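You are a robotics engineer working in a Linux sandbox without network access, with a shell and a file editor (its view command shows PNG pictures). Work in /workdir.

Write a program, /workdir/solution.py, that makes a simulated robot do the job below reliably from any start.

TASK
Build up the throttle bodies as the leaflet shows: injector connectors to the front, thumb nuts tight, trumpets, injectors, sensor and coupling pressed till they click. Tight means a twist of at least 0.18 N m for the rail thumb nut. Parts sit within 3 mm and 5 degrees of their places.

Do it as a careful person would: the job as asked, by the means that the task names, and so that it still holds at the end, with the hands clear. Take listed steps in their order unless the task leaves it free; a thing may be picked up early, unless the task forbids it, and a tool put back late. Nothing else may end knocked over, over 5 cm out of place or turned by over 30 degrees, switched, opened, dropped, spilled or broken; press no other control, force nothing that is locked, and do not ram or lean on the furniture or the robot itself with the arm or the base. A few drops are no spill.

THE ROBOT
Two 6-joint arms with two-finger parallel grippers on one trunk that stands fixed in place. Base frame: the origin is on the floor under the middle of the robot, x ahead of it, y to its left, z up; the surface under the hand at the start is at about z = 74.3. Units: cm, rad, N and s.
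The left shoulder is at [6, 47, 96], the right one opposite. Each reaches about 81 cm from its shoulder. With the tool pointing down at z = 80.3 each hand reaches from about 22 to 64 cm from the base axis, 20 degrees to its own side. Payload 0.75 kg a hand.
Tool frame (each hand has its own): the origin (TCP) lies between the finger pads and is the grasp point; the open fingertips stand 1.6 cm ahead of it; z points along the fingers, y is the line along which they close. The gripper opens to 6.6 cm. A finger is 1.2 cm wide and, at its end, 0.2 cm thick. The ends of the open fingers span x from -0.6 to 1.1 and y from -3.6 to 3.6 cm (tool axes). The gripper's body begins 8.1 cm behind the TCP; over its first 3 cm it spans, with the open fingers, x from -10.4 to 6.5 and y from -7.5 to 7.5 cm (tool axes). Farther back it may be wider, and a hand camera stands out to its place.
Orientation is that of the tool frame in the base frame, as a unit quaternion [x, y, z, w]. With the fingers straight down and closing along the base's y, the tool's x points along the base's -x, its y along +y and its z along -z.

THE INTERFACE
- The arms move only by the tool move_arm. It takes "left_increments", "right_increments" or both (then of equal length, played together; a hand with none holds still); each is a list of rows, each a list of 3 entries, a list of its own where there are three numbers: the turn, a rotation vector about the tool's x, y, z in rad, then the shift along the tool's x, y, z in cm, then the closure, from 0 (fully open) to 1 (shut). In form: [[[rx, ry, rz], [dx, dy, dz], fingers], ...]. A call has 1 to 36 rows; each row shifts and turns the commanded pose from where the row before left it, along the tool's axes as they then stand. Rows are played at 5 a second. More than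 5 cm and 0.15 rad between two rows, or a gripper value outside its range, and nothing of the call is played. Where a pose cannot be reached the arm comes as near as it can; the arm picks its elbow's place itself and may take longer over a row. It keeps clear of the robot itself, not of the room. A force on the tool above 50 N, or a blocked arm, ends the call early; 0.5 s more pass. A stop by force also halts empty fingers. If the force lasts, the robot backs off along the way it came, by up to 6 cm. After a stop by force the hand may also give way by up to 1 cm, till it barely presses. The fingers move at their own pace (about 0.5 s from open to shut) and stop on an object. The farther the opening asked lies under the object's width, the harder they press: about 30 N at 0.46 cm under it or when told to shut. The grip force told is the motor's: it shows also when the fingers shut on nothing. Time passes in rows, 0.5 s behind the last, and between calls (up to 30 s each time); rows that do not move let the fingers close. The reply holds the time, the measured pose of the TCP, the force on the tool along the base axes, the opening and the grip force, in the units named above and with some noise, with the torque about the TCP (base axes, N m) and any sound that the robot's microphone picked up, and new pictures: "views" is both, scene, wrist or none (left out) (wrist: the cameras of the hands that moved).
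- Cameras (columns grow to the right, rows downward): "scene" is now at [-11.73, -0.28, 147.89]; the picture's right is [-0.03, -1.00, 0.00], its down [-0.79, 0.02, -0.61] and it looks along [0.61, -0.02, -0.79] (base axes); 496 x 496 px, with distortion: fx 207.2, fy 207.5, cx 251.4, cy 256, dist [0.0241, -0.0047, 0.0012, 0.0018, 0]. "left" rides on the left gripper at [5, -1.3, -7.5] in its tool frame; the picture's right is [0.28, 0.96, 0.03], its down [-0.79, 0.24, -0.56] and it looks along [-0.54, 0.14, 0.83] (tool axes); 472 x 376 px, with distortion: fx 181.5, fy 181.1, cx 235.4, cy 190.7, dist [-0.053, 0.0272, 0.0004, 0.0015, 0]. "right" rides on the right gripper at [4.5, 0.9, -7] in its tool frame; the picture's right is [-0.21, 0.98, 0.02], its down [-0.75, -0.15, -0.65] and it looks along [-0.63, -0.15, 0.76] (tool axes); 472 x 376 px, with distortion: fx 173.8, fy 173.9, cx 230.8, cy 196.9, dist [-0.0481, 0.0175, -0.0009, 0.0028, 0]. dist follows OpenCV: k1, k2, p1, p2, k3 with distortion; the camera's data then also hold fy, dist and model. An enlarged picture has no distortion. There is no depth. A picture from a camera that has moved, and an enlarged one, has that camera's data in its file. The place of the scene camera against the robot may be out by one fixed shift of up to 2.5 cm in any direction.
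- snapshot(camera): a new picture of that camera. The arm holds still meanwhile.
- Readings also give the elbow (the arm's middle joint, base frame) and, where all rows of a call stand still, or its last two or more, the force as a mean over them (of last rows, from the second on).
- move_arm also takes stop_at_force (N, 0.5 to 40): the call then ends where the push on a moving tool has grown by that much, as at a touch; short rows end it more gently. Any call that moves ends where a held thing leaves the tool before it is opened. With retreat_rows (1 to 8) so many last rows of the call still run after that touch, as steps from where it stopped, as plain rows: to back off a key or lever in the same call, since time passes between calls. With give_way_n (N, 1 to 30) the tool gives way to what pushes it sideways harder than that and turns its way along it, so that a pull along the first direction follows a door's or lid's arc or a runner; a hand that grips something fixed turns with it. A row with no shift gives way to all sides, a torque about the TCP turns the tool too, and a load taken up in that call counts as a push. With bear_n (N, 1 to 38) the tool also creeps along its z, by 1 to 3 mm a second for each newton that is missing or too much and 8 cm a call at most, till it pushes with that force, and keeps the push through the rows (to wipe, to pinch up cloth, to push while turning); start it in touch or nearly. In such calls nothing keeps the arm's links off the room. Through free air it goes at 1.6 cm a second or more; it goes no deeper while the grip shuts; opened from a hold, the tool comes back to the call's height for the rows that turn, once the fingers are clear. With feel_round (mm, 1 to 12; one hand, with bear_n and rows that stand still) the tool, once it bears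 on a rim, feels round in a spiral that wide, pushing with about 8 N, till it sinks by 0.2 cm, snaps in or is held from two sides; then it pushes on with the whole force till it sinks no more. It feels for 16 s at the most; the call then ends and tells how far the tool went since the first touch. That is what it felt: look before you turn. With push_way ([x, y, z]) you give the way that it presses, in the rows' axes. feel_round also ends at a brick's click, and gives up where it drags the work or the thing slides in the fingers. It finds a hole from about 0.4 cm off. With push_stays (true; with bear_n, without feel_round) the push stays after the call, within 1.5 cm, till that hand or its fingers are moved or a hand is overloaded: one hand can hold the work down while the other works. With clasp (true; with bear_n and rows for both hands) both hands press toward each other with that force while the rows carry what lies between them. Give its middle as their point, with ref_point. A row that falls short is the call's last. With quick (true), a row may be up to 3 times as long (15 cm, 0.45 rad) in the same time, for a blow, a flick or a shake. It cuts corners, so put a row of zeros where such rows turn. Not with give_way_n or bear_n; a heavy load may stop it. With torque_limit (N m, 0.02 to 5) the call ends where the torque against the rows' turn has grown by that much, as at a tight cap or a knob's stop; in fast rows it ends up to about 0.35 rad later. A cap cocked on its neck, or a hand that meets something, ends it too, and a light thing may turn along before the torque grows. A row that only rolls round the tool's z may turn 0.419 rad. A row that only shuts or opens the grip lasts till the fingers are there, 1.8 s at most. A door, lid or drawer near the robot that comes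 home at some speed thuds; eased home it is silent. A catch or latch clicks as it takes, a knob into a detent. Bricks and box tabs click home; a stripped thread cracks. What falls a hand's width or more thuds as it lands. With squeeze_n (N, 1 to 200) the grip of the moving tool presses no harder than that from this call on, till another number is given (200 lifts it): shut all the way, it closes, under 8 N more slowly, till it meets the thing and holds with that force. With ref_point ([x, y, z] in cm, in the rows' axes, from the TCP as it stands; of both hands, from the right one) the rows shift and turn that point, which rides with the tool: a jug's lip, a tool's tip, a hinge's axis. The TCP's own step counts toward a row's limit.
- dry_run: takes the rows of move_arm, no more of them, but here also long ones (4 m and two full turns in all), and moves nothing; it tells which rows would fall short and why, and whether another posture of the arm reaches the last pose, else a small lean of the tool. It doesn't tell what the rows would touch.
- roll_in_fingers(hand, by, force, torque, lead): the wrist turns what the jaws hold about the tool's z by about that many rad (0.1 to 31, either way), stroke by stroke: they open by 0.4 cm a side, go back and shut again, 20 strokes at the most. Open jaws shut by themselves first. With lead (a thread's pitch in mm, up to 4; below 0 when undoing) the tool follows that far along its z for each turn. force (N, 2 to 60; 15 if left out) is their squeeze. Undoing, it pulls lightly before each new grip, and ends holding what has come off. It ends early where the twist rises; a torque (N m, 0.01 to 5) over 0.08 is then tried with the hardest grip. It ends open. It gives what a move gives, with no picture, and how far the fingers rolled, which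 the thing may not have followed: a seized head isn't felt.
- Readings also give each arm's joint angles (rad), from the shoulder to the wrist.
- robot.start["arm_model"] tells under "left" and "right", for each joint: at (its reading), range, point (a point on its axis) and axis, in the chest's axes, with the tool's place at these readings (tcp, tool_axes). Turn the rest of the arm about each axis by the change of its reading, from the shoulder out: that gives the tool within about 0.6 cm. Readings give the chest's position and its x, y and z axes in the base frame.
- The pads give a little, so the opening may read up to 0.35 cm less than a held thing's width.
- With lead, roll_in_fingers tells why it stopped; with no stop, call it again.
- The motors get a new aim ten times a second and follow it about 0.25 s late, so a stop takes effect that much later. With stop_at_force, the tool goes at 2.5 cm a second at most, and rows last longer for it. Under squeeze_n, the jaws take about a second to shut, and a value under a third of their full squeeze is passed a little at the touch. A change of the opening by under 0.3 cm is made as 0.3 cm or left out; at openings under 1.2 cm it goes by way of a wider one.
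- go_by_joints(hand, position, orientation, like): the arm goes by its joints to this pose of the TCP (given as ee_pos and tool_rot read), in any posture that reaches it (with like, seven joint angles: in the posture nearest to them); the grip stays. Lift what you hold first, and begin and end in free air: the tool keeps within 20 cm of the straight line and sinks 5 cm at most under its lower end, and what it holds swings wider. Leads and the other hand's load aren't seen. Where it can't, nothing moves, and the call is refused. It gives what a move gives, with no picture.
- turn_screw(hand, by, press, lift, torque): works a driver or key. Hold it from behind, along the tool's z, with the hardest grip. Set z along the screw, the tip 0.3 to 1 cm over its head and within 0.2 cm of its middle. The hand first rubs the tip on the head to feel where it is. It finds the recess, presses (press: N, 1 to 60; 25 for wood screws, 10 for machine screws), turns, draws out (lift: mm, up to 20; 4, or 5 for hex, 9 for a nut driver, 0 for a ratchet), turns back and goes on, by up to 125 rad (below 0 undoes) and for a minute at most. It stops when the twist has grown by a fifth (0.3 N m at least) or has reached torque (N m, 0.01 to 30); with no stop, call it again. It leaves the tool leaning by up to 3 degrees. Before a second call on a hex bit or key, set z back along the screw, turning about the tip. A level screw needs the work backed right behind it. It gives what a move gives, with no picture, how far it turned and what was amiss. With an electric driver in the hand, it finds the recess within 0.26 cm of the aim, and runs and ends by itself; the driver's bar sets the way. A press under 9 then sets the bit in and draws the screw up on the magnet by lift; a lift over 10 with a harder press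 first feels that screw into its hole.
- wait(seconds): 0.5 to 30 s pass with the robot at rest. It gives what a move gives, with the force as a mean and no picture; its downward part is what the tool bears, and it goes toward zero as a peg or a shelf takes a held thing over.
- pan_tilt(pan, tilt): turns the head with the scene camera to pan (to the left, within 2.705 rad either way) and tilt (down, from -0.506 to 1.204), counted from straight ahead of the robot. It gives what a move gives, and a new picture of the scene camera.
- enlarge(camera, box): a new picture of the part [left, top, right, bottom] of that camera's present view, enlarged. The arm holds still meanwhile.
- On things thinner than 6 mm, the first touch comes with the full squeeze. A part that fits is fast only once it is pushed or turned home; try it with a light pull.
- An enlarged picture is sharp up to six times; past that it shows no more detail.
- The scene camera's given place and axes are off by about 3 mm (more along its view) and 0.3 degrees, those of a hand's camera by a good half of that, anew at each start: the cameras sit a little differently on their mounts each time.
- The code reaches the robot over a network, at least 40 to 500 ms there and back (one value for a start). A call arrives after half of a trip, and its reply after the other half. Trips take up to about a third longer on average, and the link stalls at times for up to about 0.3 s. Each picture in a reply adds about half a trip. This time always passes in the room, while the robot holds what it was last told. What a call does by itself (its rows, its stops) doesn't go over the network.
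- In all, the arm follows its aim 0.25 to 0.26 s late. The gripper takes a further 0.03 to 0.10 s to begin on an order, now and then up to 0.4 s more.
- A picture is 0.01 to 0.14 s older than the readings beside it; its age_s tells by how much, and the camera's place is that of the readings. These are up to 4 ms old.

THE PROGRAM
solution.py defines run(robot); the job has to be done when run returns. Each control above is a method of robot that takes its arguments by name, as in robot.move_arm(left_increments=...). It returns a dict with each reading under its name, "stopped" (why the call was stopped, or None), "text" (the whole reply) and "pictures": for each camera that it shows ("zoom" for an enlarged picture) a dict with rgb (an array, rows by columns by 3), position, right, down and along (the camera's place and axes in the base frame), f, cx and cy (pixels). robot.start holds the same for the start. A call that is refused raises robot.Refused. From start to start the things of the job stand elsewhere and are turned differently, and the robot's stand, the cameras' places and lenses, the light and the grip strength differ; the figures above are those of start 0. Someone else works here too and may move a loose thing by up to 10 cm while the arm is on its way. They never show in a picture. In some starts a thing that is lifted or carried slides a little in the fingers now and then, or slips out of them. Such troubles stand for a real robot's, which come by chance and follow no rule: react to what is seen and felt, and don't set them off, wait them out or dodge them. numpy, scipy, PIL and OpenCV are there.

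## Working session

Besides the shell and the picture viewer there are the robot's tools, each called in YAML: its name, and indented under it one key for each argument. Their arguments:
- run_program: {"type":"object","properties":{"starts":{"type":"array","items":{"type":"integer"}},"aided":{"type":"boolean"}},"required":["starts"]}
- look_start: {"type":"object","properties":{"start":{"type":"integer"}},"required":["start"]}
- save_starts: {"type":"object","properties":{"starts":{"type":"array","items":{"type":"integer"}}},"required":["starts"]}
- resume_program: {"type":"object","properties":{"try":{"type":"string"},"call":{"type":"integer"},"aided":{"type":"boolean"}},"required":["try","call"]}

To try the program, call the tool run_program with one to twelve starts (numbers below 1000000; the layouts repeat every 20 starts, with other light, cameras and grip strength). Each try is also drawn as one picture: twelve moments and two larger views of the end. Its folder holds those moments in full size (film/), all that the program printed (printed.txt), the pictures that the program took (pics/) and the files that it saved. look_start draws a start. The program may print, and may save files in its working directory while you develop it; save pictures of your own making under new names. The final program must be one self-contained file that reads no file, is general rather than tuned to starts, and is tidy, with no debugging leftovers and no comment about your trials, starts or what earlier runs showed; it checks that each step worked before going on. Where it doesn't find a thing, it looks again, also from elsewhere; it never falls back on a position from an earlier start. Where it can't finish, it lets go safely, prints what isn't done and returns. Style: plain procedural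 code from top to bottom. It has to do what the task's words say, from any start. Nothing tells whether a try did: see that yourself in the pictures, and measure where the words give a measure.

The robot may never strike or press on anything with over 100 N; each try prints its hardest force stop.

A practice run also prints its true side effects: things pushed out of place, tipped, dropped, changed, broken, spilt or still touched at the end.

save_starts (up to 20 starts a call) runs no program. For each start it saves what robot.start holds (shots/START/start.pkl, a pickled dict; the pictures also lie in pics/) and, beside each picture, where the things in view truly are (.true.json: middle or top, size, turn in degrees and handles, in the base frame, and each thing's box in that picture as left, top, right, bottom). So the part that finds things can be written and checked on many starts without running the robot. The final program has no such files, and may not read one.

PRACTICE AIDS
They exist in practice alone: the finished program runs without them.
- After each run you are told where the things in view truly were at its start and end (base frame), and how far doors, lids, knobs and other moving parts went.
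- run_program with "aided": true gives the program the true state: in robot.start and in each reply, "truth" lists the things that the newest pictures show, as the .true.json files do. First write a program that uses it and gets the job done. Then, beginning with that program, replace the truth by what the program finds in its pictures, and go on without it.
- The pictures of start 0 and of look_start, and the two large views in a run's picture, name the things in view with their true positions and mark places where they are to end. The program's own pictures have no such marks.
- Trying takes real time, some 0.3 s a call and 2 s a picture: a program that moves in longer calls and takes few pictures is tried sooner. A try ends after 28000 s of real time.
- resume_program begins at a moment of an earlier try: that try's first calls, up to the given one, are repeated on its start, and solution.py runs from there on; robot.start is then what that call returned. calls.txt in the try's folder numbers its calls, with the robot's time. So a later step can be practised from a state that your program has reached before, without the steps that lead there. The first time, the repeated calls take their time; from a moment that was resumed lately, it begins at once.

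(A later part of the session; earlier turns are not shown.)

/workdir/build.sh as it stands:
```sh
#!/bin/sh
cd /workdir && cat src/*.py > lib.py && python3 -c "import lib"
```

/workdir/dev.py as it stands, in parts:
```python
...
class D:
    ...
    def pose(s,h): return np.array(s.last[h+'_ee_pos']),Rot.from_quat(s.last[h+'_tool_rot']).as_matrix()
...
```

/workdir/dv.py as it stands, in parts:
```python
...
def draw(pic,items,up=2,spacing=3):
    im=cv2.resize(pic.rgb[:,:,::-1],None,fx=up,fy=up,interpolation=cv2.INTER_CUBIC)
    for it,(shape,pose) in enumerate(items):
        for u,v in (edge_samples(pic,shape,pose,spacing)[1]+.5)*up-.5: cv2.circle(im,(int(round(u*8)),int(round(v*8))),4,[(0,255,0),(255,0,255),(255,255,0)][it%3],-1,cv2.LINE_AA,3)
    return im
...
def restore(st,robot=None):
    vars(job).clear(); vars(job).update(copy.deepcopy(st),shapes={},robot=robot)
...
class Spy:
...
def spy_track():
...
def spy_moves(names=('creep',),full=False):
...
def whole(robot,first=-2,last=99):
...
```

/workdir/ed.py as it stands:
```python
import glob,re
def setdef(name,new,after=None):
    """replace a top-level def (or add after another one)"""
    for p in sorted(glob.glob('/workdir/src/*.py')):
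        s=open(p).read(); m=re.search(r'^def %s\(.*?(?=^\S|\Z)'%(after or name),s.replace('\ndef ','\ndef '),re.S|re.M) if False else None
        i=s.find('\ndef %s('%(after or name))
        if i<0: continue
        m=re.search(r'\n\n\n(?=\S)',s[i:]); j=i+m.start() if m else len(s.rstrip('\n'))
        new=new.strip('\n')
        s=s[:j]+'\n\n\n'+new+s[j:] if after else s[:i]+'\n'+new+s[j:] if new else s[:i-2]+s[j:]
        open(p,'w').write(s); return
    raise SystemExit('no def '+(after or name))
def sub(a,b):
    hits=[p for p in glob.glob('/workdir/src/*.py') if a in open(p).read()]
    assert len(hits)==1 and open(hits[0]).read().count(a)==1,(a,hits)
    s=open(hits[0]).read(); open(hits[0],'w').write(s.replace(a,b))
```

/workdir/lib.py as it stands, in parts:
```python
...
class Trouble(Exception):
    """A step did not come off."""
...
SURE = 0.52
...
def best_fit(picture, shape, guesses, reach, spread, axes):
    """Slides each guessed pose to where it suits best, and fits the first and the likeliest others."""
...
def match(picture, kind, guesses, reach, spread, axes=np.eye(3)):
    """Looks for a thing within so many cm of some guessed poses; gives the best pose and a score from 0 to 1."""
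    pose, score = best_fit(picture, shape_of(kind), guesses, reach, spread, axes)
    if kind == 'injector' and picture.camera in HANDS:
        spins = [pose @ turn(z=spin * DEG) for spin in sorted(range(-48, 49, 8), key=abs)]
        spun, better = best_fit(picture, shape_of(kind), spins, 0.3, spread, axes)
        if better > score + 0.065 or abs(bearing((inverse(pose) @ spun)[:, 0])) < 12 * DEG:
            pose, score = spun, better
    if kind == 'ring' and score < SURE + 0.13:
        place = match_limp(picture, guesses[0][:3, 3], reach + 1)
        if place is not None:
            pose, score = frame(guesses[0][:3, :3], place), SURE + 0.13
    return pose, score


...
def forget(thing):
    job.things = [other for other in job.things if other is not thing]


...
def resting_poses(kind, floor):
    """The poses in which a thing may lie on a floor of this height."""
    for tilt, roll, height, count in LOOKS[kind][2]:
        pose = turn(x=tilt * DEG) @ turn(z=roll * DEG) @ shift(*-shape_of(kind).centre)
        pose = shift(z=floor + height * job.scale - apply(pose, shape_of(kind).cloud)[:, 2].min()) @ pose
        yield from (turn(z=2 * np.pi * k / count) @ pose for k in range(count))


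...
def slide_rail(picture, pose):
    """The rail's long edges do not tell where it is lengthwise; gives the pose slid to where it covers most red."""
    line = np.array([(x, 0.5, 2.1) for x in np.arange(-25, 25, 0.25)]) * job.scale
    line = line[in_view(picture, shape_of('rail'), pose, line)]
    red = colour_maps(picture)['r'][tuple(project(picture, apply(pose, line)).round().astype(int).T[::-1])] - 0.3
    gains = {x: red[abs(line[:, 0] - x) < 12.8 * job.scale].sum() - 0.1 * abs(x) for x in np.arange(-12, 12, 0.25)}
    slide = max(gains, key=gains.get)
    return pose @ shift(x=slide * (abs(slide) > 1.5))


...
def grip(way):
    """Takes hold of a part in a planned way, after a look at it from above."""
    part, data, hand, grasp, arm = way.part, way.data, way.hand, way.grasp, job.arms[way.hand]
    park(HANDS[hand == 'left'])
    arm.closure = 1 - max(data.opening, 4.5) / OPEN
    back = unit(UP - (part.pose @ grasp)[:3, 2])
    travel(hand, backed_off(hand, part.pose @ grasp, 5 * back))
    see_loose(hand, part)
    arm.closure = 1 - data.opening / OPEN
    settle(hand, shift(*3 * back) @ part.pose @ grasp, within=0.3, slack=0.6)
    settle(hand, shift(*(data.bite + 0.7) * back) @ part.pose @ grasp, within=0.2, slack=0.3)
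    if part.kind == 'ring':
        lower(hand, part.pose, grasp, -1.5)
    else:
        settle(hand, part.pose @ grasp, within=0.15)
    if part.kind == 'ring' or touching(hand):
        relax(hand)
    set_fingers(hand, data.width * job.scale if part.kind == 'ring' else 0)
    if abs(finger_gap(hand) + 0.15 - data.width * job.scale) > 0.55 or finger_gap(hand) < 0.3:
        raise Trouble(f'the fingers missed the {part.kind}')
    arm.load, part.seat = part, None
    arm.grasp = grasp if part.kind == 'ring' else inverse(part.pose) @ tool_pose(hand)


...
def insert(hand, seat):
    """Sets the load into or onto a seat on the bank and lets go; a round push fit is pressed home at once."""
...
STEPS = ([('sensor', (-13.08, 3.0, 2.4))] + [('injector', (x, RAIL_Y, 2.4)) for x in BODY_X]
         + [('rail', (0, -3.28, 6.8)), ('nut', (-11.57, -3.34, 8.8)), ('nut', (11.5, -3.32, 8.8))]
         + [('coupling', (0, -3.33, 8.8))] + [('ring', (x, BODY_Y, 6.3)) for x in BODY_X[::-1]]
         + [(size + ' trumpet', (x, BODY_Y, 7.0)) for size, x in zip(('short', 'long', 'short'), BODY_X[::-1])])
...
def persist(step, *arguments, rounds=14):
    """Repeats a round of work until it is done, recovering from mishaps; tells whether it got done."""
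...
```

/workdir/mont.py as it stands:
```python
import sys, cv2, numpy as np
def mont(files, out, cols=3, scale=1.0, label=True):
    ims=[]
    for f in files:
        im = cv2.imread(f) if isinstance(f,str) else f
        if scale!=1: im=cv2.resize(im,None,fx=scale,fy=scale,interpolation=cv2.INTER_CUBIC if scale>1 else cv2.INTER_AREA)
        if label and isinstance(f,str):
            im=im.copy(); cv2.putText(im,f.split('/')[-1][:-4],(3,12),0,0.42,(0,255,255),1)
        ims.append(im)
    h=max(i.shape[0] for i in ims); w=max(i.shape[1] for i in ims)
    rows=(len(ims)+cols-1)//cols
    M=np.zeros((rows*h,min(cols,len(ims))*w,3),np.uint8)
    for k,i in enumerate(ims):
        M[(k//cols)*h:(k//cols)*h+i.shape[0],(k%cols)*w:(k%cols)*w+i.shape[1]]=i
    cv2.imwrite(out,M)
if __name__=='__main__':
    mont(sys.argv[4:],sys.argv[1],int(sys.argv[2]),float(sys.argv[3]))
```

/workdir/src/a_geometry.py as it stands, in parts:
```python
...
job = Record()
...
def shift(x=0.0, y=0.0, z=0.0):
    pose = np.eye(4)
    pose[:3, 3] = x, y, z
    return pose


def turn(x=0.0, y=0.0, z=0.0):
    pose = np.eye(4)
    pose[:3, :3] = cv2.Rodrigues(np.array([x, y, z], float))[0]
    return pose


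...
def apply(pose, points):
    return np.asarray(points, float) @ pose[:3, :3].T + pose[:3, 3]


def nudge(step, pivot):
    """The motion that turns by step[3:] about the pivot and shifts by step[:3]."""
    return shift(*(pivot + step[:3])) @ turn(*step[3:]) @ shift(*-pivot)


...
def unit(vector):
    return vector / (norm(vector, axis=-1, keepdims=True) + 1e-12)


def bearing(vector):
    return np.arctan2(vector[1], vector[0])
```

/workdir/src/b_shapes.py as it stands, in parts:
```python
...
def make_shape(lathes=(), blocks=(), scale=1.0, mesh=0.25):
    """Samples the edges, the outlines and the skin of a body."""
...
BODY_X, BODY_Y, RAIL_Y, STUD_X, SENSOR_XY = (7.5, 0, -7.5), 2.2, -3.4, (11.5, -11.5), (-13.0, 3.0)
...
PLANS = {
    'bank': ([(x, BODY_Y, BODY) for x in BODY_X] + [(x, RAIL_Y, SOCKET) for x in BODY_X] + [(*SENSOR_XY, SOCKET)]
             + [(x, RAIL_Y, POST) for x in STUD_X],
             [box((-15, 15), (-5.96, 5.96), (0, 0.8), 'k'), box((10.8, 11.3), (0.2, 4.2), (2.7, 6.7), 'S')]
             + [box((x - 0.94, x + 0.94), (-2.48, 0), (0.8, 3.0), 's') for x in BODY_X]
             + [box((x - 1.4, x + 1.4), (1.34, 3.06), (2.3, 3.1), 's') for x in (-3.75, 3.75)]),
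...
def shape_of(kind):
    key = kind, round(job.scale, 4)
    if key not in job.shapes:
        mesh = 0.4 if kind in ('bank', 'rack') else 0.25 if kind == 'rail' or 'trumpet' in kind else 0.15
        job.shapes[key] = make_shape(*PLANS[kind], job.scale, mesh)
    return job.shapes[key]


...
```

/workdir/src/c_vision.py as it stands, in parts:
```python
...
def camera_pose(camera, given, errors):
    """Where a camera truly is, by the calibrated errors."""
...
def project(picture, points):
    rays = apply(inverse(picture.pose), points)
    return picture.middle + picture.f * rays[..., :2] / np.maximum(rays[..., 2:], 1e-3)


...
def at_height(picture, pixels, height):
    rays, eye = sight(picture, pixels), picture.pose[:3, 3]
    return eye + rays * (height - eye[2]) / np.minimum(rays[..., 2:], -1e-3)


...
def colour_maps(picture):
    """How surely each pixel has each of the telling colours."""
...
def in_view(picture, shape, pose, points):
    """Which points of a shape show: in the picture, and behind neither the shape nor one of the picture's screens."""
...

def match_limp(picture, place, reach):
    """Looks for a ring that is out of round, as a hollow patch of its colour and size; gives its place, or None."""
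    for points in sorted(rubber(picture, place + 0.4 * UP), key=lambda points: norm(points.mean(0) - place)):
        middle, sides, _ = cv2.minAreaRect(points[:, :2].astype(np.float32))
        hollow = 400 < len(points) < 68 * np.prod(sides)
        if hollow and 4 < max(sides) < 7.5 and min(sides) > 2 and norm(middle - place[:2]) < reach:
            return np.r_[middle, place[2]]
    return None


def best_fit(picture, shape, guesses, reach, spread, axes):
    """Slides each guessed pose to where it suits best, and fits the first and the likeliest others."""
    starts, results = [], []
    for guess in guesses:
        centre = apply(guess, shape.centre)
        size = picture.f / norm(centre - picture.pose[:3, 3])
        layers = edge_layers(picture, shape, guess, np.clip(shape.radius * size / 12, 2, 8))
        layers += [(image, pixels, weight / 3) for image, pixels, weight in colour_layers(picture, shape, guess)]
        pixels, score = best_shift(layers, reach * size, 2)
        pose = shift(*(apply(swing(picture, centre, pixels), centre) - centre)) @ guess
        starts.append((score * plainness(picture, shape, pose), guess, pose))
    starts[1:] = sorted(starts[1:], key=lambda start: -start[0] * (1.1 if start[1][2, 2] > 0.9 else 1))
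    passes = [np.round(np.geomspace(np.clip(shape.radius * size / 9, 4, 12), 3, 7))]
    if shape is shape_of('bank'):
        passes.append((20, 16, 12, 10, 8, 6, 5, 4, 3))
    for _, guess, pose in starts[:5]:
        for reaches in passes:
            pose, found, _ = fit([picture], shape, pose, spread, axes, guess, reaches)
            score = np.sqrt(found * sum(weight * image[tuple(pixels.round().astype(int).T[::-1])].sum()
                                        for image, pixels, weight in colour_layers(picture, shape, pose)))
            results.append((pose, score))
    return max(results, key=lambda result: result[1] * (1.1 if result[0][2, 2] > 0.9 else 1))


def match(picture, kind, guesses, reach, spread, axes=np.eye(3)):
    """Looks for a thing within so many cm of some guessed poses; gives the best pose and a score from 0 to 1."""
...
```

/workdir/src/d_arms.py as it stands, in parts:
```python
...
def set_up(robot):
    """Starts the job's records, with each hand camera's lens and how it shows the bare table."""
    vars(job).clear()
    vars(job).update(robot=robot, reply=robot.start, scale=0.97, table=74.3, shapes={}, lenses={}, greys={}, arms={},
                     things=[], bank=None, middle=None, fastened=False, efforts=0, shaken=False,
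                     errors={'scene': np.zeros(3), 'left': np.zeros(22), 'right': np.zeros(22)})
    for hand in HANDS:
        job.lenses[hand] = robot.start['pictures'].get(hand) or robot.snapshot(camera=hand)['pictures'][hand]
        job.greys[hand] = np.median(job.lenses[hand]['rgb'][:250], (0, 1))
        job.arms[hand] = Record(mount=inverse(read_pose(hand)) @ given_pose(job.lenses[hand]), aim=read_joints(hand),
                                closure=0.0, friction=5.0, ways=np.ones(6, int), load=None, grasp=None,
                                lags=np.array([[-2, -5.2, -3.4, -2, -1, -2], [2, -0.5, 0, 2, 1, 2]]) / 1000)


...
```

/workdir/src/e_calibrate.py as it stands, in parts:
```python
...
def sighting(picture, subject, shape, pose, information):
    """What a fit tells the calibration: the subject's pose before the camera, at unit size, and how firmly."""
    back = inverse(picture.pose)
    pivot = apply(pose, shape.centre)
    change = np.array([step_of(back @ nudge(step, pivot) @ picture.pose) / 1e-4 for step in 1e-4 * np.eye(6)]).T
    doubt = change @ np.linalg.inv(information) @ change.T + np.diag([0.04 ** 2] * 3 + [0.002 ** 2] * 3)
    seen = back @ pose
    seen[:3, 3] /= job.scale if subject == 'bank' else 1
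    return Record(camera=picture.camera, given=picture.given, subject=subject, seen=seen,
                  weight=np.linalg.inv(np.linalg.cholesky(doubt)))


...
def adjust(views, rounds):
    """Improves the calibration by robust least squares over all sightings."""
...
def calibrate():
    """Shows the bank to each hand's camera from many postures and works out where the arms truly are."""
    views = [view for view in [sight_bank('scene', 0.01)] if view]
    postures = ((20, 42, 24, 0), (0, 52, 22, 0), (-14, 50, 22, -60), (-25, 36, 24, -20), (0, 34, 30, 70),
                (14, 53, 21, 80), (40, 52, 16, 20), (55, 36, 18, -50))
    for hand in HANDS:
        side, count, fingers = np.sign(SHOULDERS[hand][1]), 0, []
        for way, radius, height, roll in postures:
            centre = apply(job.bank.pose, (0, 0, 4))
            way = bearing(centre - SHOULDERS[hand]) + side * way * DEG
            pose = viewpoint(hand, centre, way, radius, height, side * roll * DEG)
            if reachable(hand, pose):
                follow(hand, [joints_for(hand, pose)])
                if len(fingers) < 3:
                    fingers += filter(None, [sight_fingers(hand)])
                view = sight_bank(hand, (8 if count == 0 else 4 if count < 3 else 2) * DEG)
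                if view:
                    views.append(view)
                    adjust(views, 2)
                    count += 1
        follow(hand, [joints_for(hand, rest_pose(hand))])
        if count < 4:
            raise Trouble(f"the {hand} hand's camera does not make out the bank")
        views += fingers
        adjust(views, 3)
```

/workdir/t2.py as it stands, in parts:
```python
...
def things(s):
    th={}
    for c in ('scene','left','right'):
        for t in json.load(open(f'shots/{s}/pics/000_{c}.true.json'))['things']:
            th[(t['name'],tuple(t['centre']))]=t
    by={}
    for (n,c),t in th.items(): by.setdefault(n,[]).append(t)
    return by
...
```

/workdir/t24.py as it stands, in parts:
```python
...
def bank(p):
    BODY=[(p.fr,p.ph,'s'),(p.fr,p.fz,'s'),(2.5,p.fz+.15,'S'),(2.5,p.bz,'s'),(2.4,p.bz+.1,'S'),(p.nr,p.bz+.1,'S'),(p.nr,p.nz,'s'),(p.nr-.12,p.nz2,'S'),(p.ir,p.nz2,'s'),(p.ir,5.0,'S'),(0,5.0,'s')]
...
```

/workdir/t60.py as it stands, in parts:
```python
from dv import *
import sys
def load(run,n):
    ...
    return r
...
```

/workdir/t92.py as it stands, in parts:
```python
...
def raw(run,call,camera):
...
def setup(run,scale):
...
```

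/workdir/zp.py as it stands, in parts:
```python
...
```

View /workdir/tmp/a.png

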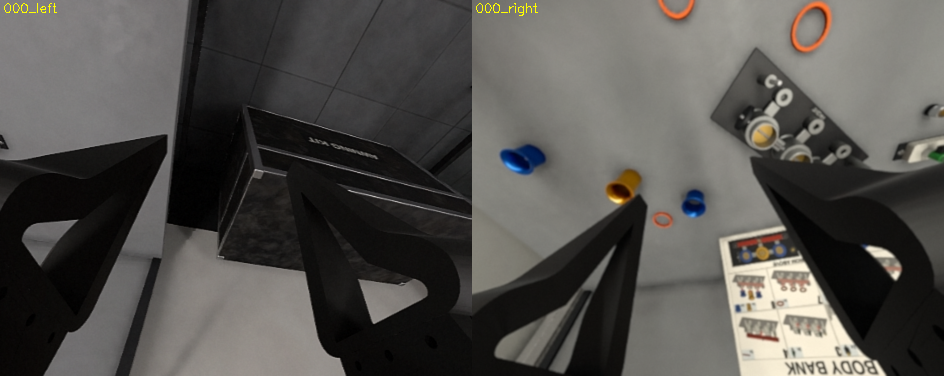

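```bash
cd /workdir && cat > t94.py <<'EOF'
from ed import *
sub("""                  weight=np.linalg.inv(np.linalg.cholesky(doubt)))""","""                  weight=np.linalg.inv(np.linalg.cholesky(doubt)), grey=np.median(picture.rgb[:250], (0, 1)))""")
sub('''"""What a fit tells the calibration: the subject's pose before the camera, at unit size, and how firmly."""''',
    '''"""What a fit tells: the subject's pose before the camera, at unit size, how firmly, and how the table shows."""''')
sub("""        views += fingers
        adjust(views, 3)
""","""        views += fingers
        adjust(views, 3)
        job.greys[hand] = np.mean([view.grey for view in views if view.camera == hand], 0)
""")
sub("""        job.greys[hand] = np.median(job.lenses[hand]['rgb'][:250], (0, 1))
""","")
sub('''"""Starts the job's records, with each hand camera's lens and how it shows the bare table."""''','''"""Starts the job's records."""''')
setdef('rail_side','''def rail_side(picture, pose):
    """The rail's square bar fits on any side; gives the pose rolled to where its holes and nipple break the red."""
    bar = make_shape([], PLANS['rail'][1], job.scale, 2)
    redness = cv2.blur(picture.rgb / job.greys[picture.camera] @ (1, -1, 0), (2, 2))
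    marks = [(x, 0, 2.01) for x in (0, *STUD_X)] + [(x, 0, -0.01) for x in BODY_X + STUD_X]
    options = []
    for quarters in range(4):
        rolled, votes = pose @ nudge(np.r_[0, 0, 0, quarters * np.pi / 2, 0, 0], bar.centre), 0.3 * (quarters == 0)
        for mark in marks:
            line = (mark + np.linspace((-1, 0, 0), (1, 0, 0), 21)) * job.scale
            line = line[in_view(picture, bar, rolled, line)]
            values = redness[tuple(project(picture, apply(rolled, line)).round().astype(int).T[::-1])]
            if len(line) > 15 and values.max() > 0.15:
                votes += np.clip(0.5 - values.min() / values.max(), -0.3, 0.3)
        options.append((votes - 9 * (rolled[2, 2] < -0.7), rolled))
    job.votes = [v for v, _ in options]
    return max(options, key=lambda option: option[0])[1]
''',after='match_limp')
EOF
python3 t94.py && ./build.sh && cat > t95.py <<'EOF'
from t92 import *
from t60 import load
import glob,sys
setup('059_start307',0.96); job.greys['left']=np.array([116,114,115.])
p=raw('059_start307',808,'left'); H,W=p.rgb.shape[:2]
c=at_height(p,np.array([W*(1-302/420),H*(1-158/335)]),74.8)
print(match(p,'nut',[shift(*c[:2])@q for q in resting_poses('nut',74.1)],1.5,[0.8,0.8,0.3,0.01,0.01,0.15])[1])
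import collections
st=collections.defaultdict(list)
for f in sorted(glob.glob('runs/05[0-9]_*/trace.txt')+glob.glob('runs/04[89]_*/trace.txt')):
    run=f.split('/')[1]; seen=set()
    for l in open(f):
        m=re.match(r'(\d+) SEE (\w+) (\w) rail \[.*\] q ([\d.]+)',l)
        if m and float(m[4])>0.5 and m[1] not in seen:
            seen.add(m[1]); r=load(run,int(m[1]))
            if r.kind!='rail' or r.q<0.5: continue
            rail_side(r.pic,r.pose); v=np.array(job.votes); margin=v[0]-v[1:].max()
            st[m[2]].append((round(margin,2),run[:3]+run[9:],int(m[1]),round(r.pose[2,2],1)))
for k,v in st.items():
    v.sort(); print(k,len(v),np.percentile([x[0] for x in v],[0,5,25,50,90]),[tuple(map(str,x)) for x in v[:8]])
EOF
python3 t95.py | tr -d "'" | cut -c1-400
```

```text
0.6472078577322788
see_loose 89 [-0.6  -0.37  0.22  0.61  0.92] [(-0.6, 049271, 643, 1.0), (-0.57, 049271, 605, 1.0), (-0.56, 048251, 732, 1.0), (-0.53, 049271, 586, 1.0), (-0.39, 049271, 567, 1.0), (-0.35, 049271, 624, 1.0), (-0.29, 049271, 548, 1.0), (-0.28, 049271, 681, 1.0)]
see_load 235 [-0.63 -0.2   0.19  0.39  0.84] [(-0.63, 049271, 866, 1.0), (-0.53, 054270, 432, 1.0), (-0.3, 049260, 529, 0.9), (-0.27, 049278, 637, 0.5), (-0.27, 054286, 605, 1.0), (-0.24, 049278, 536, 0.5), (-0.23, 049278, 581, 0.5), (-0.23, 049278, 592, 0.5)]
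inspect 50 [0.47 0.58 0.74 0.85 1.31] [(0.47, 054280, 536, 1.0), (0.48, 054276, 474, 1.0), (0.58, 049269, 470, 1.0), (0.58, 049275, 472, 1.0), (0.59, 049279, 443, 1.0), (0.61, 054273, 566, 1.0), (0.63, 051260, 520, 1.0), (0.67, 048254, 498, 1.0)]
shed_rail 30 [-0.17 -0.15  0.21  0.27  0.88] [(-0.17, 048259, 561, 1.0), (-0.16, 057276, 102, 1.0), (-0.14, 058276, 103, 1.0), (-0.0, 054276, 101, 1.0), (0.03, 058291, 110, 1.0), (0.18, 048251, 702, -0.0), (0.21, 048251, 491, 0.0), (0.21, 048251, 584, -0.0)]
```

```bash
cd /workdir && rm tmp/a.png; python3 mont.py tmp/a.png 3 1 runs/049_start271/v0643.jpg runs/048_start251/v0732.jpg runs/054_start270/v0432.jpg runs/049_start278/v0637.jpg runs/054_start286/v0605.jpg runs/057_start276/v0102.jpg
```

```text
(no output)
```

View /workdir/tmp/a.png

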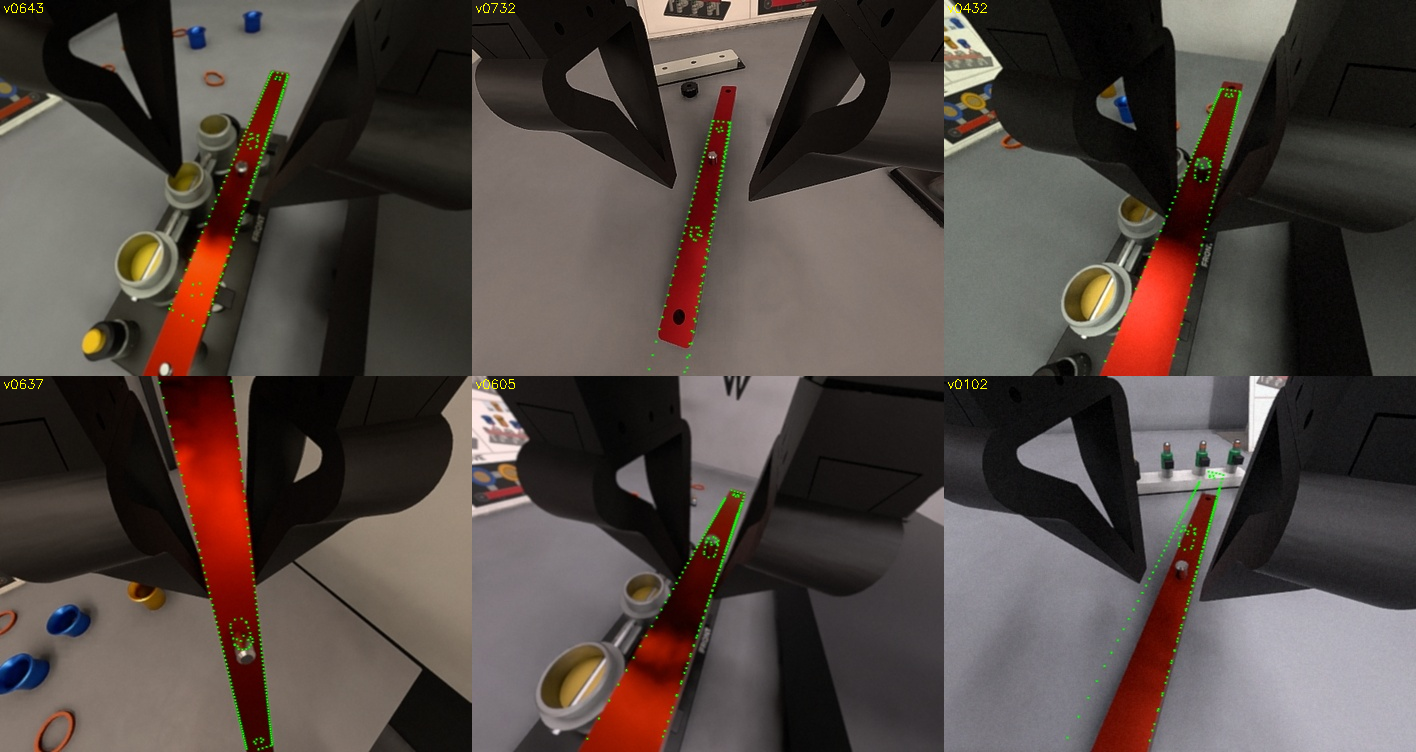

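```bash
cd /workdir && cat > t94.py <<'EOF'
from ed import *
setdef('rail_side','''def top_is_marked(picture, pose):
    """The rail's square bar fits on any side; tells whether the nipple or a hole breaks the red of the upper one."""
    bar = make_shape([], PLANS['rail'][1], job.scale, 2)
    line = (np.linspace((-12, 0, 1), (12, 0, 1), 240) + 1.02 * pose[2, :3].round()) * job.scale
    pixels = project(picture, apply(pose, line[in_view(picture, bar, pose, line)]))
    red, green, _ = (at_pixels(cv2.blur(picture.rgb, (2, 2)), pixels) / job.greys[picture.camera]).T
    redness = (red - green) / (red + green + 0.1)
    around = np.minimum(np.maximum.accumulate(redness), np.maximum.accumulate(redness[::-1])[::-1])
    return np.min(redness[around > 0.4], initial=1)
''')
setdef('at_pixels','''def at_pixels(image, pixels):
    return image[tuple(pixels.round().astype(int).T[::-1])]
''',after='at_height')
sub("image[tuple(pixels.round().astype(int).T[::-1])].sum()","at_pixels(image, pixels).sum()")
sub("colour_maps(picture)['r'][tuple(project(picture, apply(pose, line)).round().astype(int).T[::-1])]","at_pixels(colour_maps(picture)['r'], project(picture, apply(pose, line)))")
EOF
python3 t94.py && ./build.sh && cat > t95.py <<'EOF'
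from t92 import *
from t60 import load
import glob,sys
import collections
st=collections.defaultdict(list)
for f in sorted(glob.glob('runs/05[0-9]_*/trace.txt')+glob.glob('runs/04[89]_*/trace.txt')):
    run=f.split('/')[1]; seen=set()
    for l in open(f):
        m=re.match(r'(\d+) SEE (see_loose) (\w) rail \[.*\] q ([\d.]+)',l)
        if m and float(m[4])>0.5 and m[1] not in seen:
            seen.add(m[1]); r=load(run,int(m[1]))
            st[m[2],r.pose[2,2]>0.7].append((round(top_is_marked(r.pic,r.pose),2),run[:3]+run[9:],int(m[1])))
        m=re.match(r'(\d+) SEE identify rail \[(.*)\] up (\S+) q ([\d.]+)',l)
        if m and float(m[4])>0.6 and '-2' in pickle.load(open(f'runs/{run}/log.pkl','rb'))['states']:
            restore(pickle.load(open(f'runs/{run}/log.pkl','rb'))['states']['-2'][1])
            p=raw(run,int(m[1]),'scene'); c=np.array(m[2].split(),float)
            if p.rgb.shape[0]==376: continue
            p.pose=camera_pose('scene',p.given,job.errors['scene']); R=[shift(*c[:2])@q for q in resting_poses('rail',job.table)]
            (P,q),(P2,q2)=[match(p,'rail',g,6,[3,3,.1,.004,.004,.3]) for g in (R[:45],R[45:])]
            up=float(m[3])>0.7
            st['identify',up].append((round(top_is_marked(p,P if up else P2),2),run[:3]+run[9:],int(m[1]),round(q/q2,2)))
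for k,v in st.items():
    v.sort(); print(k,len(v)); print('  ',[' '.join(map(str,x)) for x in v[:4]],[' '.join(map(str,x)) for x in v[-9:]])
EOF
python3 t95.py | tr -d "'" | cut -c1-400
```

```text
(identify, False) 7
   [0.14 048241 59 0.96, 0.14 056263 59 0.93, 0.15 049261 61 0.94, 0.17 049263 59 1.07] [0.14 048241 59 0.96, 0.14 056263 59 0.93, 0.15 049261 61 0.94, 0.17 049263 59 1.07, 0.26 049266 56 0.91, 0.29 057277 58 0.92, 0.31 054277 394 0.94]
(identify, True) 98
   [0.03 048259 568 0.94, 0.08 049261 551 0.94, 0.11 048241 61 0.98, 0.11 048259 63 0.93] [0.32 048246 60 1.06, 0.33 048251 60 0.96, 0.34 049271 59 0.96, 0.34 054267 59 0.95, 0.35 058291 63 0.96, 0.36 048246 56 1.0, 0.36 054291 63 0.95, 0.37 048251 58 0.96, 0.39 054267 63 0.94]
(see_loose, np.True_) 76
   [-0.06 048243 395, -0.05 049261 478, -0.05 049261 518, -0.05 049261 554] [0.04 054276 84, 0.05 048259 570, 0.05 057276 84, 0.05 058276 84, 0.06 049269 425, 0.06 054276 398, 0.07 048259 416, 0.1 048259 544, 0.44 049264 386]
(see_loose, np.False_) 13
   [-0.0 048251 436, -0.0 048251 474, 0.0 048251 591, -0.0 048251 615] [0.0 048251 687, 0.01 048251 498, 0.01 048251 569, 0.01 048251 663, 0.02 048251 638, 0.03 048251 521, 0.03 048251 545, 0.03 048251 709, 0.04 048251 448]
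```

```bash
cd /workdir && python3 zp.py 472 3 059_start300:425,435,-438,-450,-847,-848; grep -n enlarge runs/059_start311/calls.txt | awk '$2>100 && $2<1000' | awk '{printf "%s(%d) ", $1, $2}' | sed 's/[0-9]*://g' | cut -c1-700
```

```text
53(100) 55(105) 56(105) 57(105) 58(106) 59(107) 60(108) 61(108) 62(109) 63(110) 64(110) 65(111) 66(111) 67(112) 68(112) 69(113) 70(113) 71(114) 72(114) 73(115) 74(116) 75(117) 76(117) 77(118) 78(119) 79(119) 80(120) 81(121) 82(121) 83(122) 84(123) 85(123) 86(124) 87(125) 88(125) 89(126) 90(126) 92(135) 99(146) 108(163) 111(174) 112(174) 113(174) 115(183) 127(201) 134(221) 135(221) 136(221) 138(230) 148(249) 163(289) 164(289) 165(289) 167(299) 173(313) 188(356) 189(356) 190(356) 191(357) 192(358) 193(358) 195(366) 201(375) 203(382) 204(382) 215(396) 234(428) 235(428) 256(466) 257(466) 258(467) 260(474) 267(485) 269(494) 270(494) 277(504) 285(531) 286(532) 295(545) 297(547) 307(562) 308(563) 3
```

View /workdir/tmp/a.png

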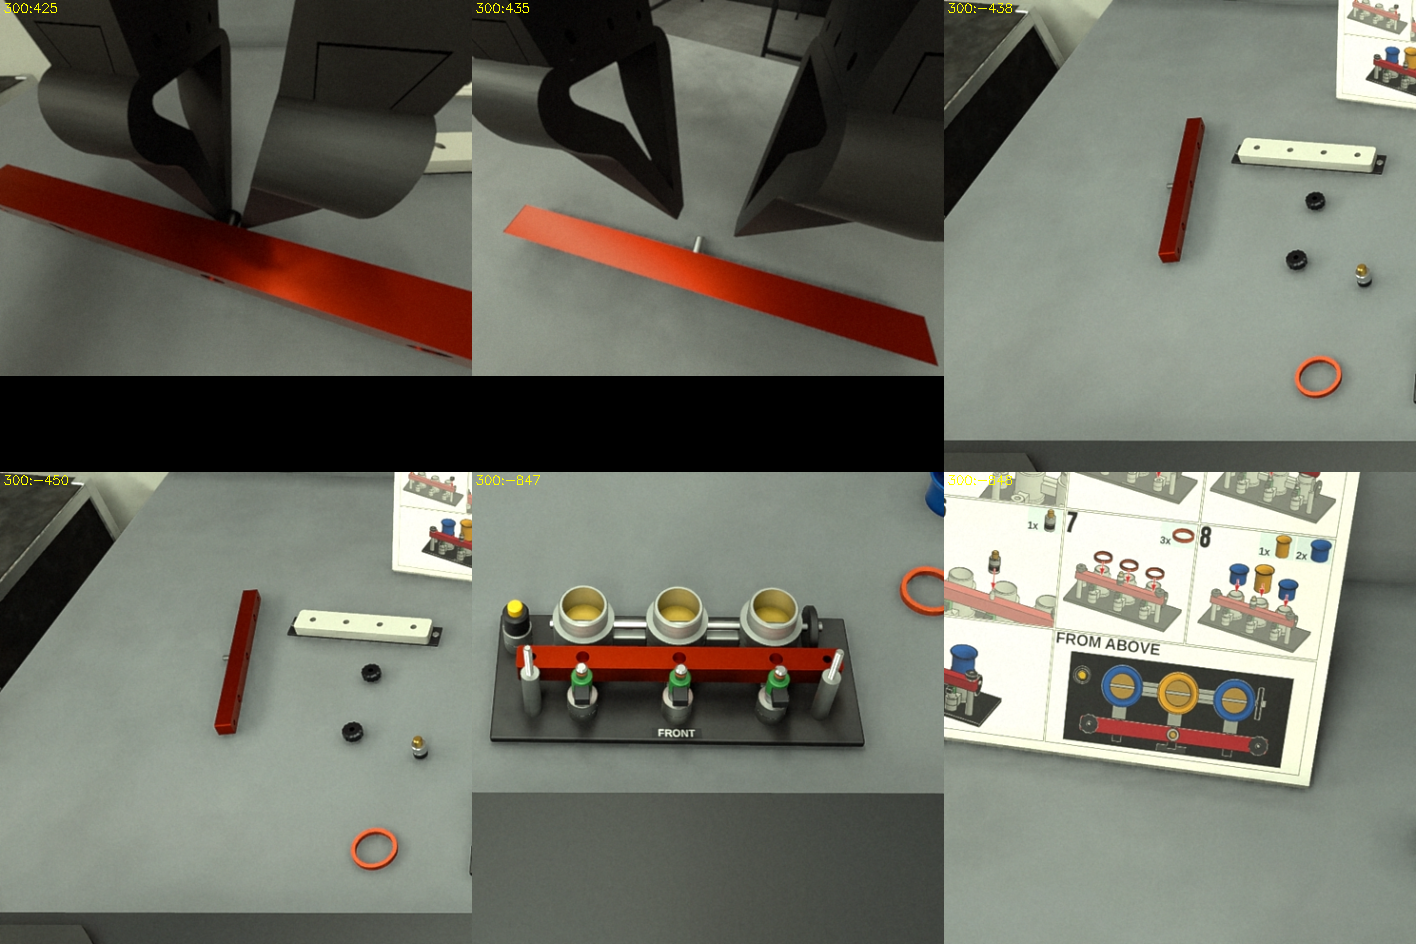

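```bash
cd /workdir && python3 - <<'EOF'
from ed import *
sub("    return np.min(redness[around > 0.4], initial=1)\n","    return np.min(redness[around > 0.35] / around[around > 0.35], initial=1)\n")
EOF
./build.sh; python3 t95.py | tr -d "'" | cut -c1-400; cat > t96.py <<'EOF'
from t92 import *
setup('059_start300',0.99); job.table=74.27; ims=[]
for call,cam,(a,b) in [(438,'scene',((1195-944,120),(1169-944,256))),(435,'left',((515-472,218),(930-472,340))),(441,'left',((930-840,612-420),(1200-840,692-420))),(453,'left',((660-420,952-840),(580-420,1175-840)))]:
    p=raw('059_start300',call,cam); H,W=p.rgb.shape[:2]; s=W/(472 if call<440 else 420)
    px=np.array([a,b])*s
    if cam!='scene': px=np.array([W,H])-px
    e=at_height(p,px,job.table+1.8); d=unit(e[1]-e[0]); c=e[0]+12.6*d if call==453 else e.mean(0)
    gs=[shift(*c[:2],job.table+1+dz)@turn(z=bearing(d))@turn(x=k*np.pi/2)@shift(z=-1) for k in (0,1,-1) for dz in (0,-1,1)]
    for g in (gs[:3],gs[3:6],gs[6:]):
        P,q=match(p,'rail',g,1.5,[1.8,1.8,1.3,.06,.06,.15]); print(call,P[2,:3],round(q,2),round(top_is_marked(p,P),2))
    ims.append(cv2.resize(draw(p,[(shape_of('rail'),P)],1,4),(400,330)))
cv2.imwrite('tmp/a.png',np.hstack(ims))
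EOF
rm tmp/a.png; python3 t96.py
```

```text
(identify, False) 7
   [0.17 056263 59 0.93, 0.21 048241 59 0.96, 0.21 049263 59 1.07, 0.22 049261 61 0.94] [0.17 056263 59 0.93, 0.21 048241 59 0.96, 0.21 049263 59 1.07, 0.22 049261 61 0.94, 0.33 049266 56 0.91, 0.38 057277 58 0.92, 0.41 054277 394 0.94]
(identify, True) 98
   [0.04 048259 568 0.94, 0.12 049261 551 0.94, 0.13 048259 63 0.93, 0.13 049260 63 0.97] [0.41 057276 58 0.96, 0.42 054276 60 0.95, 0.42 057276 60 0.95, 0.42 058276 60 0.95, 0.44 049271 59 0.96, 0.44 054267 63 0.94, 0.45 054291 63 0.95, 0.46 048251 58 0.96, 0.46 058291 63 0.96]
(see_loose, np.True_) 76
   [-0.09 048243 395, -0.07 049261 478, -0.07 049261 518, -0.07 049261 554] [0.06 054276 84, 0.07 048259 570, 0.07 049269 425, 0.07 057276 84, 0.07 058276 84, 0.08 048259 416, 0.08 054276 398, 0.13 048259 544, 0.66 049264 386]
(see_loose, np.False_) 13
   [-0.0 048251 436, -0.0 048251 474, 0.0 048251 591, -0.0 048251 615] [0.01 048251 498, 0.01 048251 569, 0.01 048251 663, 0.01 048251 687, 0.03 048251 638, 0.04 048251 448, 0.04 048251 521, 0.04 048251 545, 0.04 048251 709]
438 [0.   0.01 1.  ] 0.84 0.91
438 [ 0.  1. -0.] 0.95 0.91
438 [ 0.01 -1.    0.  ] 0.87 0.91
435 [-0.03 -0.02  1.  ] 0.84 0.92
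435 [-0.03  1.    0.02] 0.89 0.89
435 [-0.02 -1.   -0.01] 0.93 0.93
441 [-0.03  0.04  1.  ] 0.85 0.85
441 [-0.04  1.   -0.04] 0.84 0.85
441 [-0.03 -1.    0.04] 0.92 0.85
453 [ 0.03 -0.02  1.  ] 0.84 0.89
453 [0.03 1.   0.02] 0.9 0.89
453 [ 0.02 -1.   -0.02] 0.89 0.9
```

View /workdir/tmp/a.png

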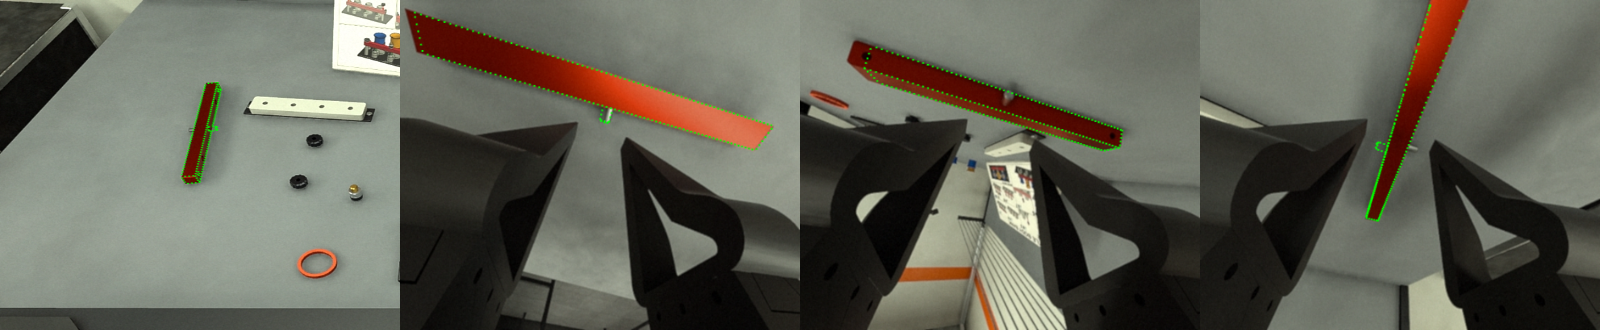

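```bash
cd /workdir && python3 - <<'EOF'
from ed import *
sub("    return np.min(redness[around > 0.35] / around[around > 0.35], initial=1)\n","    return np.any((around > 0.35) & (redness < 0.72 * around))\n")
sub("""    if kind == 'ring' and score < SURE + 0.13:
""","""    if kind == 'rail' and top_is_marked(picture, pose) != (pose[2, 2] > 0.7):
        others = [guess for guess in guesses if abs(guess[2, 2] - pose[2, 2]) > 0.9]
        if others:
            pose, score = best_fit(picture, shape_of(kind), others, reach, spread, axes)
    if kind == 'ring' and score < SURE + 0.13:
""")
sub("""        raise Trouble(f'the fingers missed the {part.kind}')
""","""        if part.seat is None:
            forget(part)
        raise Trouble(f'the fingers missed the {part.kind}')
""")
EOF
./build.sh; grep -n "def match(" -A24 lib.py | tail -14; python3 zp.py 400 4 059_start311:-58,92,99,108,115,127,138,167; grep -n enlarge runs/059_start311/calls.txt | awk '$2>700 && $2<1100' | awk '{printf "%s(%d) ", $1, $2}' | sed 's/[0-9]*://g' | cut -c1-700; grep go_by runs/059_start311/calls.txt | cut -d' ' -f1 | tr '\n' ' '
```

```text
498-            pose, score = best_fit(picture, shape_of(kind), others, reach, spread, axes)
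499-    if kind == 'ring' and score < SURE + 0.13:
500-        place = match_limp(picture, guesses[0][:3, 3], reach + 1)
501-        if place is not None:
502-            pose, score = frame(guesses[0][:3, :3], place), SURE + 0.13
503-    return pose, score
504-
505-
506-# ---------------------------------------------------------------- arms
507-
508-SHOULDERS = {'left': np.array([6, 47, 96.0]), 'right': np.array([6, -47, 96.0])}
509-LINKS = ((2, (0, 0, 0)), (1, (6, 0, 30)), (1, (20, 0, 0)), (0, (10, 0, 0)), (1, (10.5, 0, 0)), (0, (9.5, 0, 0)))
510-UPPER_ARM, FOREARM, HAND_LENGTH, STRETCH = np.hypot(6, 30), 30.0, 20.0, 59.3
511-LOWEST = np.array([-2.0, -0.9, 0.58, -2.6, 0.3, -2.85])
371(700) 377(709) 379(717) 380(718) 389(730) 397(758) 398(758) 407(772) 409(774) 419(789) 420(790) 423(803) 424(803) 425(804) 427(811) 435(829) 436(829) 437(829) 438(830) 440(837) 448(850) 449(850) 454(863) 455(864) 456(864) 457(865) 459(872) 465(882) 467(889) 468(889) 469(890) 470(890) 472(892) 473(893) 474(893) 475(894) 495(920) 496(920) 497(921) 505(948) 506(949) 509(961) 510(961) 511(962) 513(969) 522(983) 524(990) 525(990) 526(990) 538(1006) 539(1007) 544(1015) 545(1016) 
1 3 431 432 451 452 593 677 
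```

View /workdir/tmp/a.png

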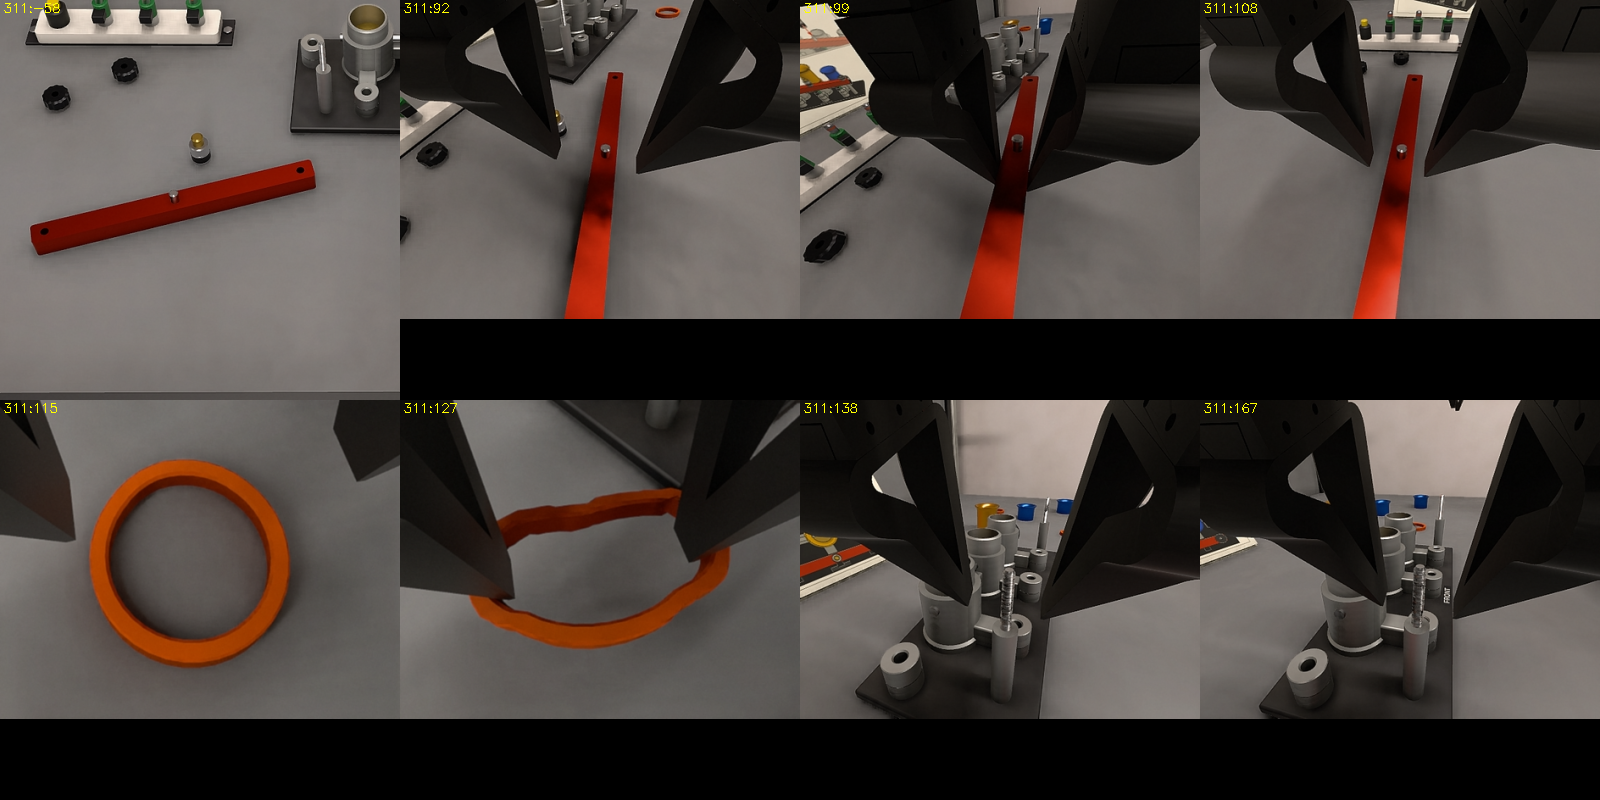

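```bash
cd /workdir && cat > solution.py <<'EOF'
import sys; sys.path.insert(0,'/workdir')
from dv import *
def run(robot):
    spy_track(); spy_moves(); robot=Spy(robot,436); lib.set_up(robot); lib.persist(lib.prepare,rounds=3)
    for kind,place in STEPS[:4]:
        seat=shift(*np.array(place)*job.scale); job.things.append(Record(kind=kind,pose=job.bank.pose@seat,seat=seat))
    job.middle=0; mark('3')
    whole(robot,4,4)
EOF
sed -n 436,439p runs/059_start300/calls.txt
```

```text
436 728.9 s move_arm
437 728.9 s enlarge
438 729.0 s enlarge
439 729.1 s enlarge
```

resume_program:
  try: "059_start300"
  call: 436

```text
start 300: the program ran to its end; ended at 989 s after 169 calls; force stops 0; side effects: none; picture: runs/060_start300/film.png
truly, at the start (base frame, cm): trumpet seal ring middle [40.7, 5.3, 74.6]; trumpet seal ring middle [24.9, -37.9, 74.6]; trumpet seal ring middle [32.3, -4.1, 74.6]; fuel rail middle [56.9, 43.4, 75.9], turned 64.0 degrees; short intake trumpet middle [62.2, -26.8, 76.3], turned -129.0 degrees; green injector middle [63.2, 29.1, 77.5], turned -96.0 degrees; long intake trumpet middle [63.3, -36.7, 77.3], turned 50.0 degrees; green injector middle [62.7, 24.4, 77.5], turned -96.0 degrees; short intake trumpet middle [51.6, -32.9, 76.3], turned 64.0 degrees; green injector middle [62.2, 19.7, 77.5], turned -96.0 degrees; air pressure sensor middle [64.2, 33.8, 76.9], turned -96.0 degrees; fuel coupling middle [42.2, 16.5, 76.0], turned 89.0 degrees; rail thumb nut middle [54.9, 24.4, 75.0], turned 119.0 degrees; rail thumb nut middle [45.1, 25.2, 75.0], turned 102.0 degrees; throttle body bank middle [53.4, -1.1, 79.4], turned -125.0 degrees
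truly, at the end (base frame, cm): trumpet seal ring middle [29.2, 20.2, 74.6]; trumpet seal ring middle [24.9, -37.9, 74.6]; trumpet seal ring middle [40.7, -28.6, 74.6]; fuel rail middle [28.3, -5.5, 82.6], turned -91.0 degrees; short intake trumpet middle [62.2, -26.8, 76.3], turned -129.0 degrees; green injector middle [27.7, -13.0, 79.3], turned -89.0 degrees; long intake trumpet middle [63.3, -36.7, 77.3], turned 50.0 degrees; green injector middle [27.8, -5.4, 79.3], turned -91.0 degrees; short intake trumpet middle [51.6, -32.9, 76.3], turned 64.0 degrees; green injector middle [27.9, 2.1, 79.3], turned -89.0 degrees; air pressure sensor middle [34.8, 7.6, 78.7], turned -158.0 degrees; fuel coupling middle [42.2, 16.5, 76.0], turned 89.0 degrees; rail thumb nut middle [54.9, 24.4, 75.0], turned 119.0 degrees; rail thumb nut middle [45.1, 25.2, 75.0], turned 102.0 degrees
done 605 real 239 cpu 44
```

```bash
cd /workdir && grep -E "SEE|PRINT" runs/060_start300/trace.txt | grep rail | cut -c1-140 | head -20; grep go_by runs/059_start306/calls.txt | cut -d' ' -f1 | tr '\n' ' '; grep go_by runs/059_start308/calls.txt | cut -d' ' -f1 | tr '\n' ' '
```

```text
496 SEE identify rail [56.9 42.3 75.5] up 0.0 q 0.89
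528 SEE see_loose l rail [-0.69  0.29 -0.12  0.15 -0.05 -0.16] q 0.87
528 SEE see_loose l rail [-0.02  0.05  0.03  0.11 -0.07  0.14] q 0.87
534 SEE see_load l rail [-0.02 -0.26  0.25 -3.85 -0.58 -0.9 ] q 0.72
546 SEE shed_rail l rail [ 0.07 -0.09  0.06  1.1  -0.5  -4.68] q 0.19
546 SEE shed_rail l rail [-0.24  0.29 -0.08 -2.55 -4.29  0.09] q 0.24
551 SEE still_there s rail [-0.12  0.16 -0.    0.   -0.   -0.25] q 0.13
553 SEE identify rail [55.3 41.1 76.2] up 1.0 q 0.72
555 SEE see_loose l rail [-0.16  0.86 -0.24  0.    0.05  0.17] q 0.76
555 SEE see_loose l rail [ 0.32  0.31 -0.72  0.1   0.16 -0.48] q 0.76
562 SEE see_load l rail [-0.08  0.05  0.47  0.7   1.87  0.13] q 0.87
566 SEE see_load l rail [-0.02  0.08 -0.06  1.04 -0.59 -0.17] q 0.85
567 SEE see_rail s bank [ 0.69 -0.4   0.01 -0.03 -0.02 -0.07] q 0.65
571 SEE see_load l rail [-0.02 -0.2  -0.13  0.07 -0.45  0.05] q 0.85
572 SEE see_rail s bank [ 0.72 -0.41  0.   -0.02 -0.02 -0.25] q 0.58
592 SEE see_load l rail [ 0.01 -0.16 -0.06  3.58 -0.4   0.12] q 0.84
593 SEE see_rail s bank [ 0.71 -0.32 -0.04  0.02 -0.    0.04] q 0.61
603 SEE inspect r rail [ 0.06 -0.16 -0.47  0.35 -4.09  0.61] q 0.72
1 3 633 634 651 652 741 868 1047 1052 1 3 285 286 548 645 
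```

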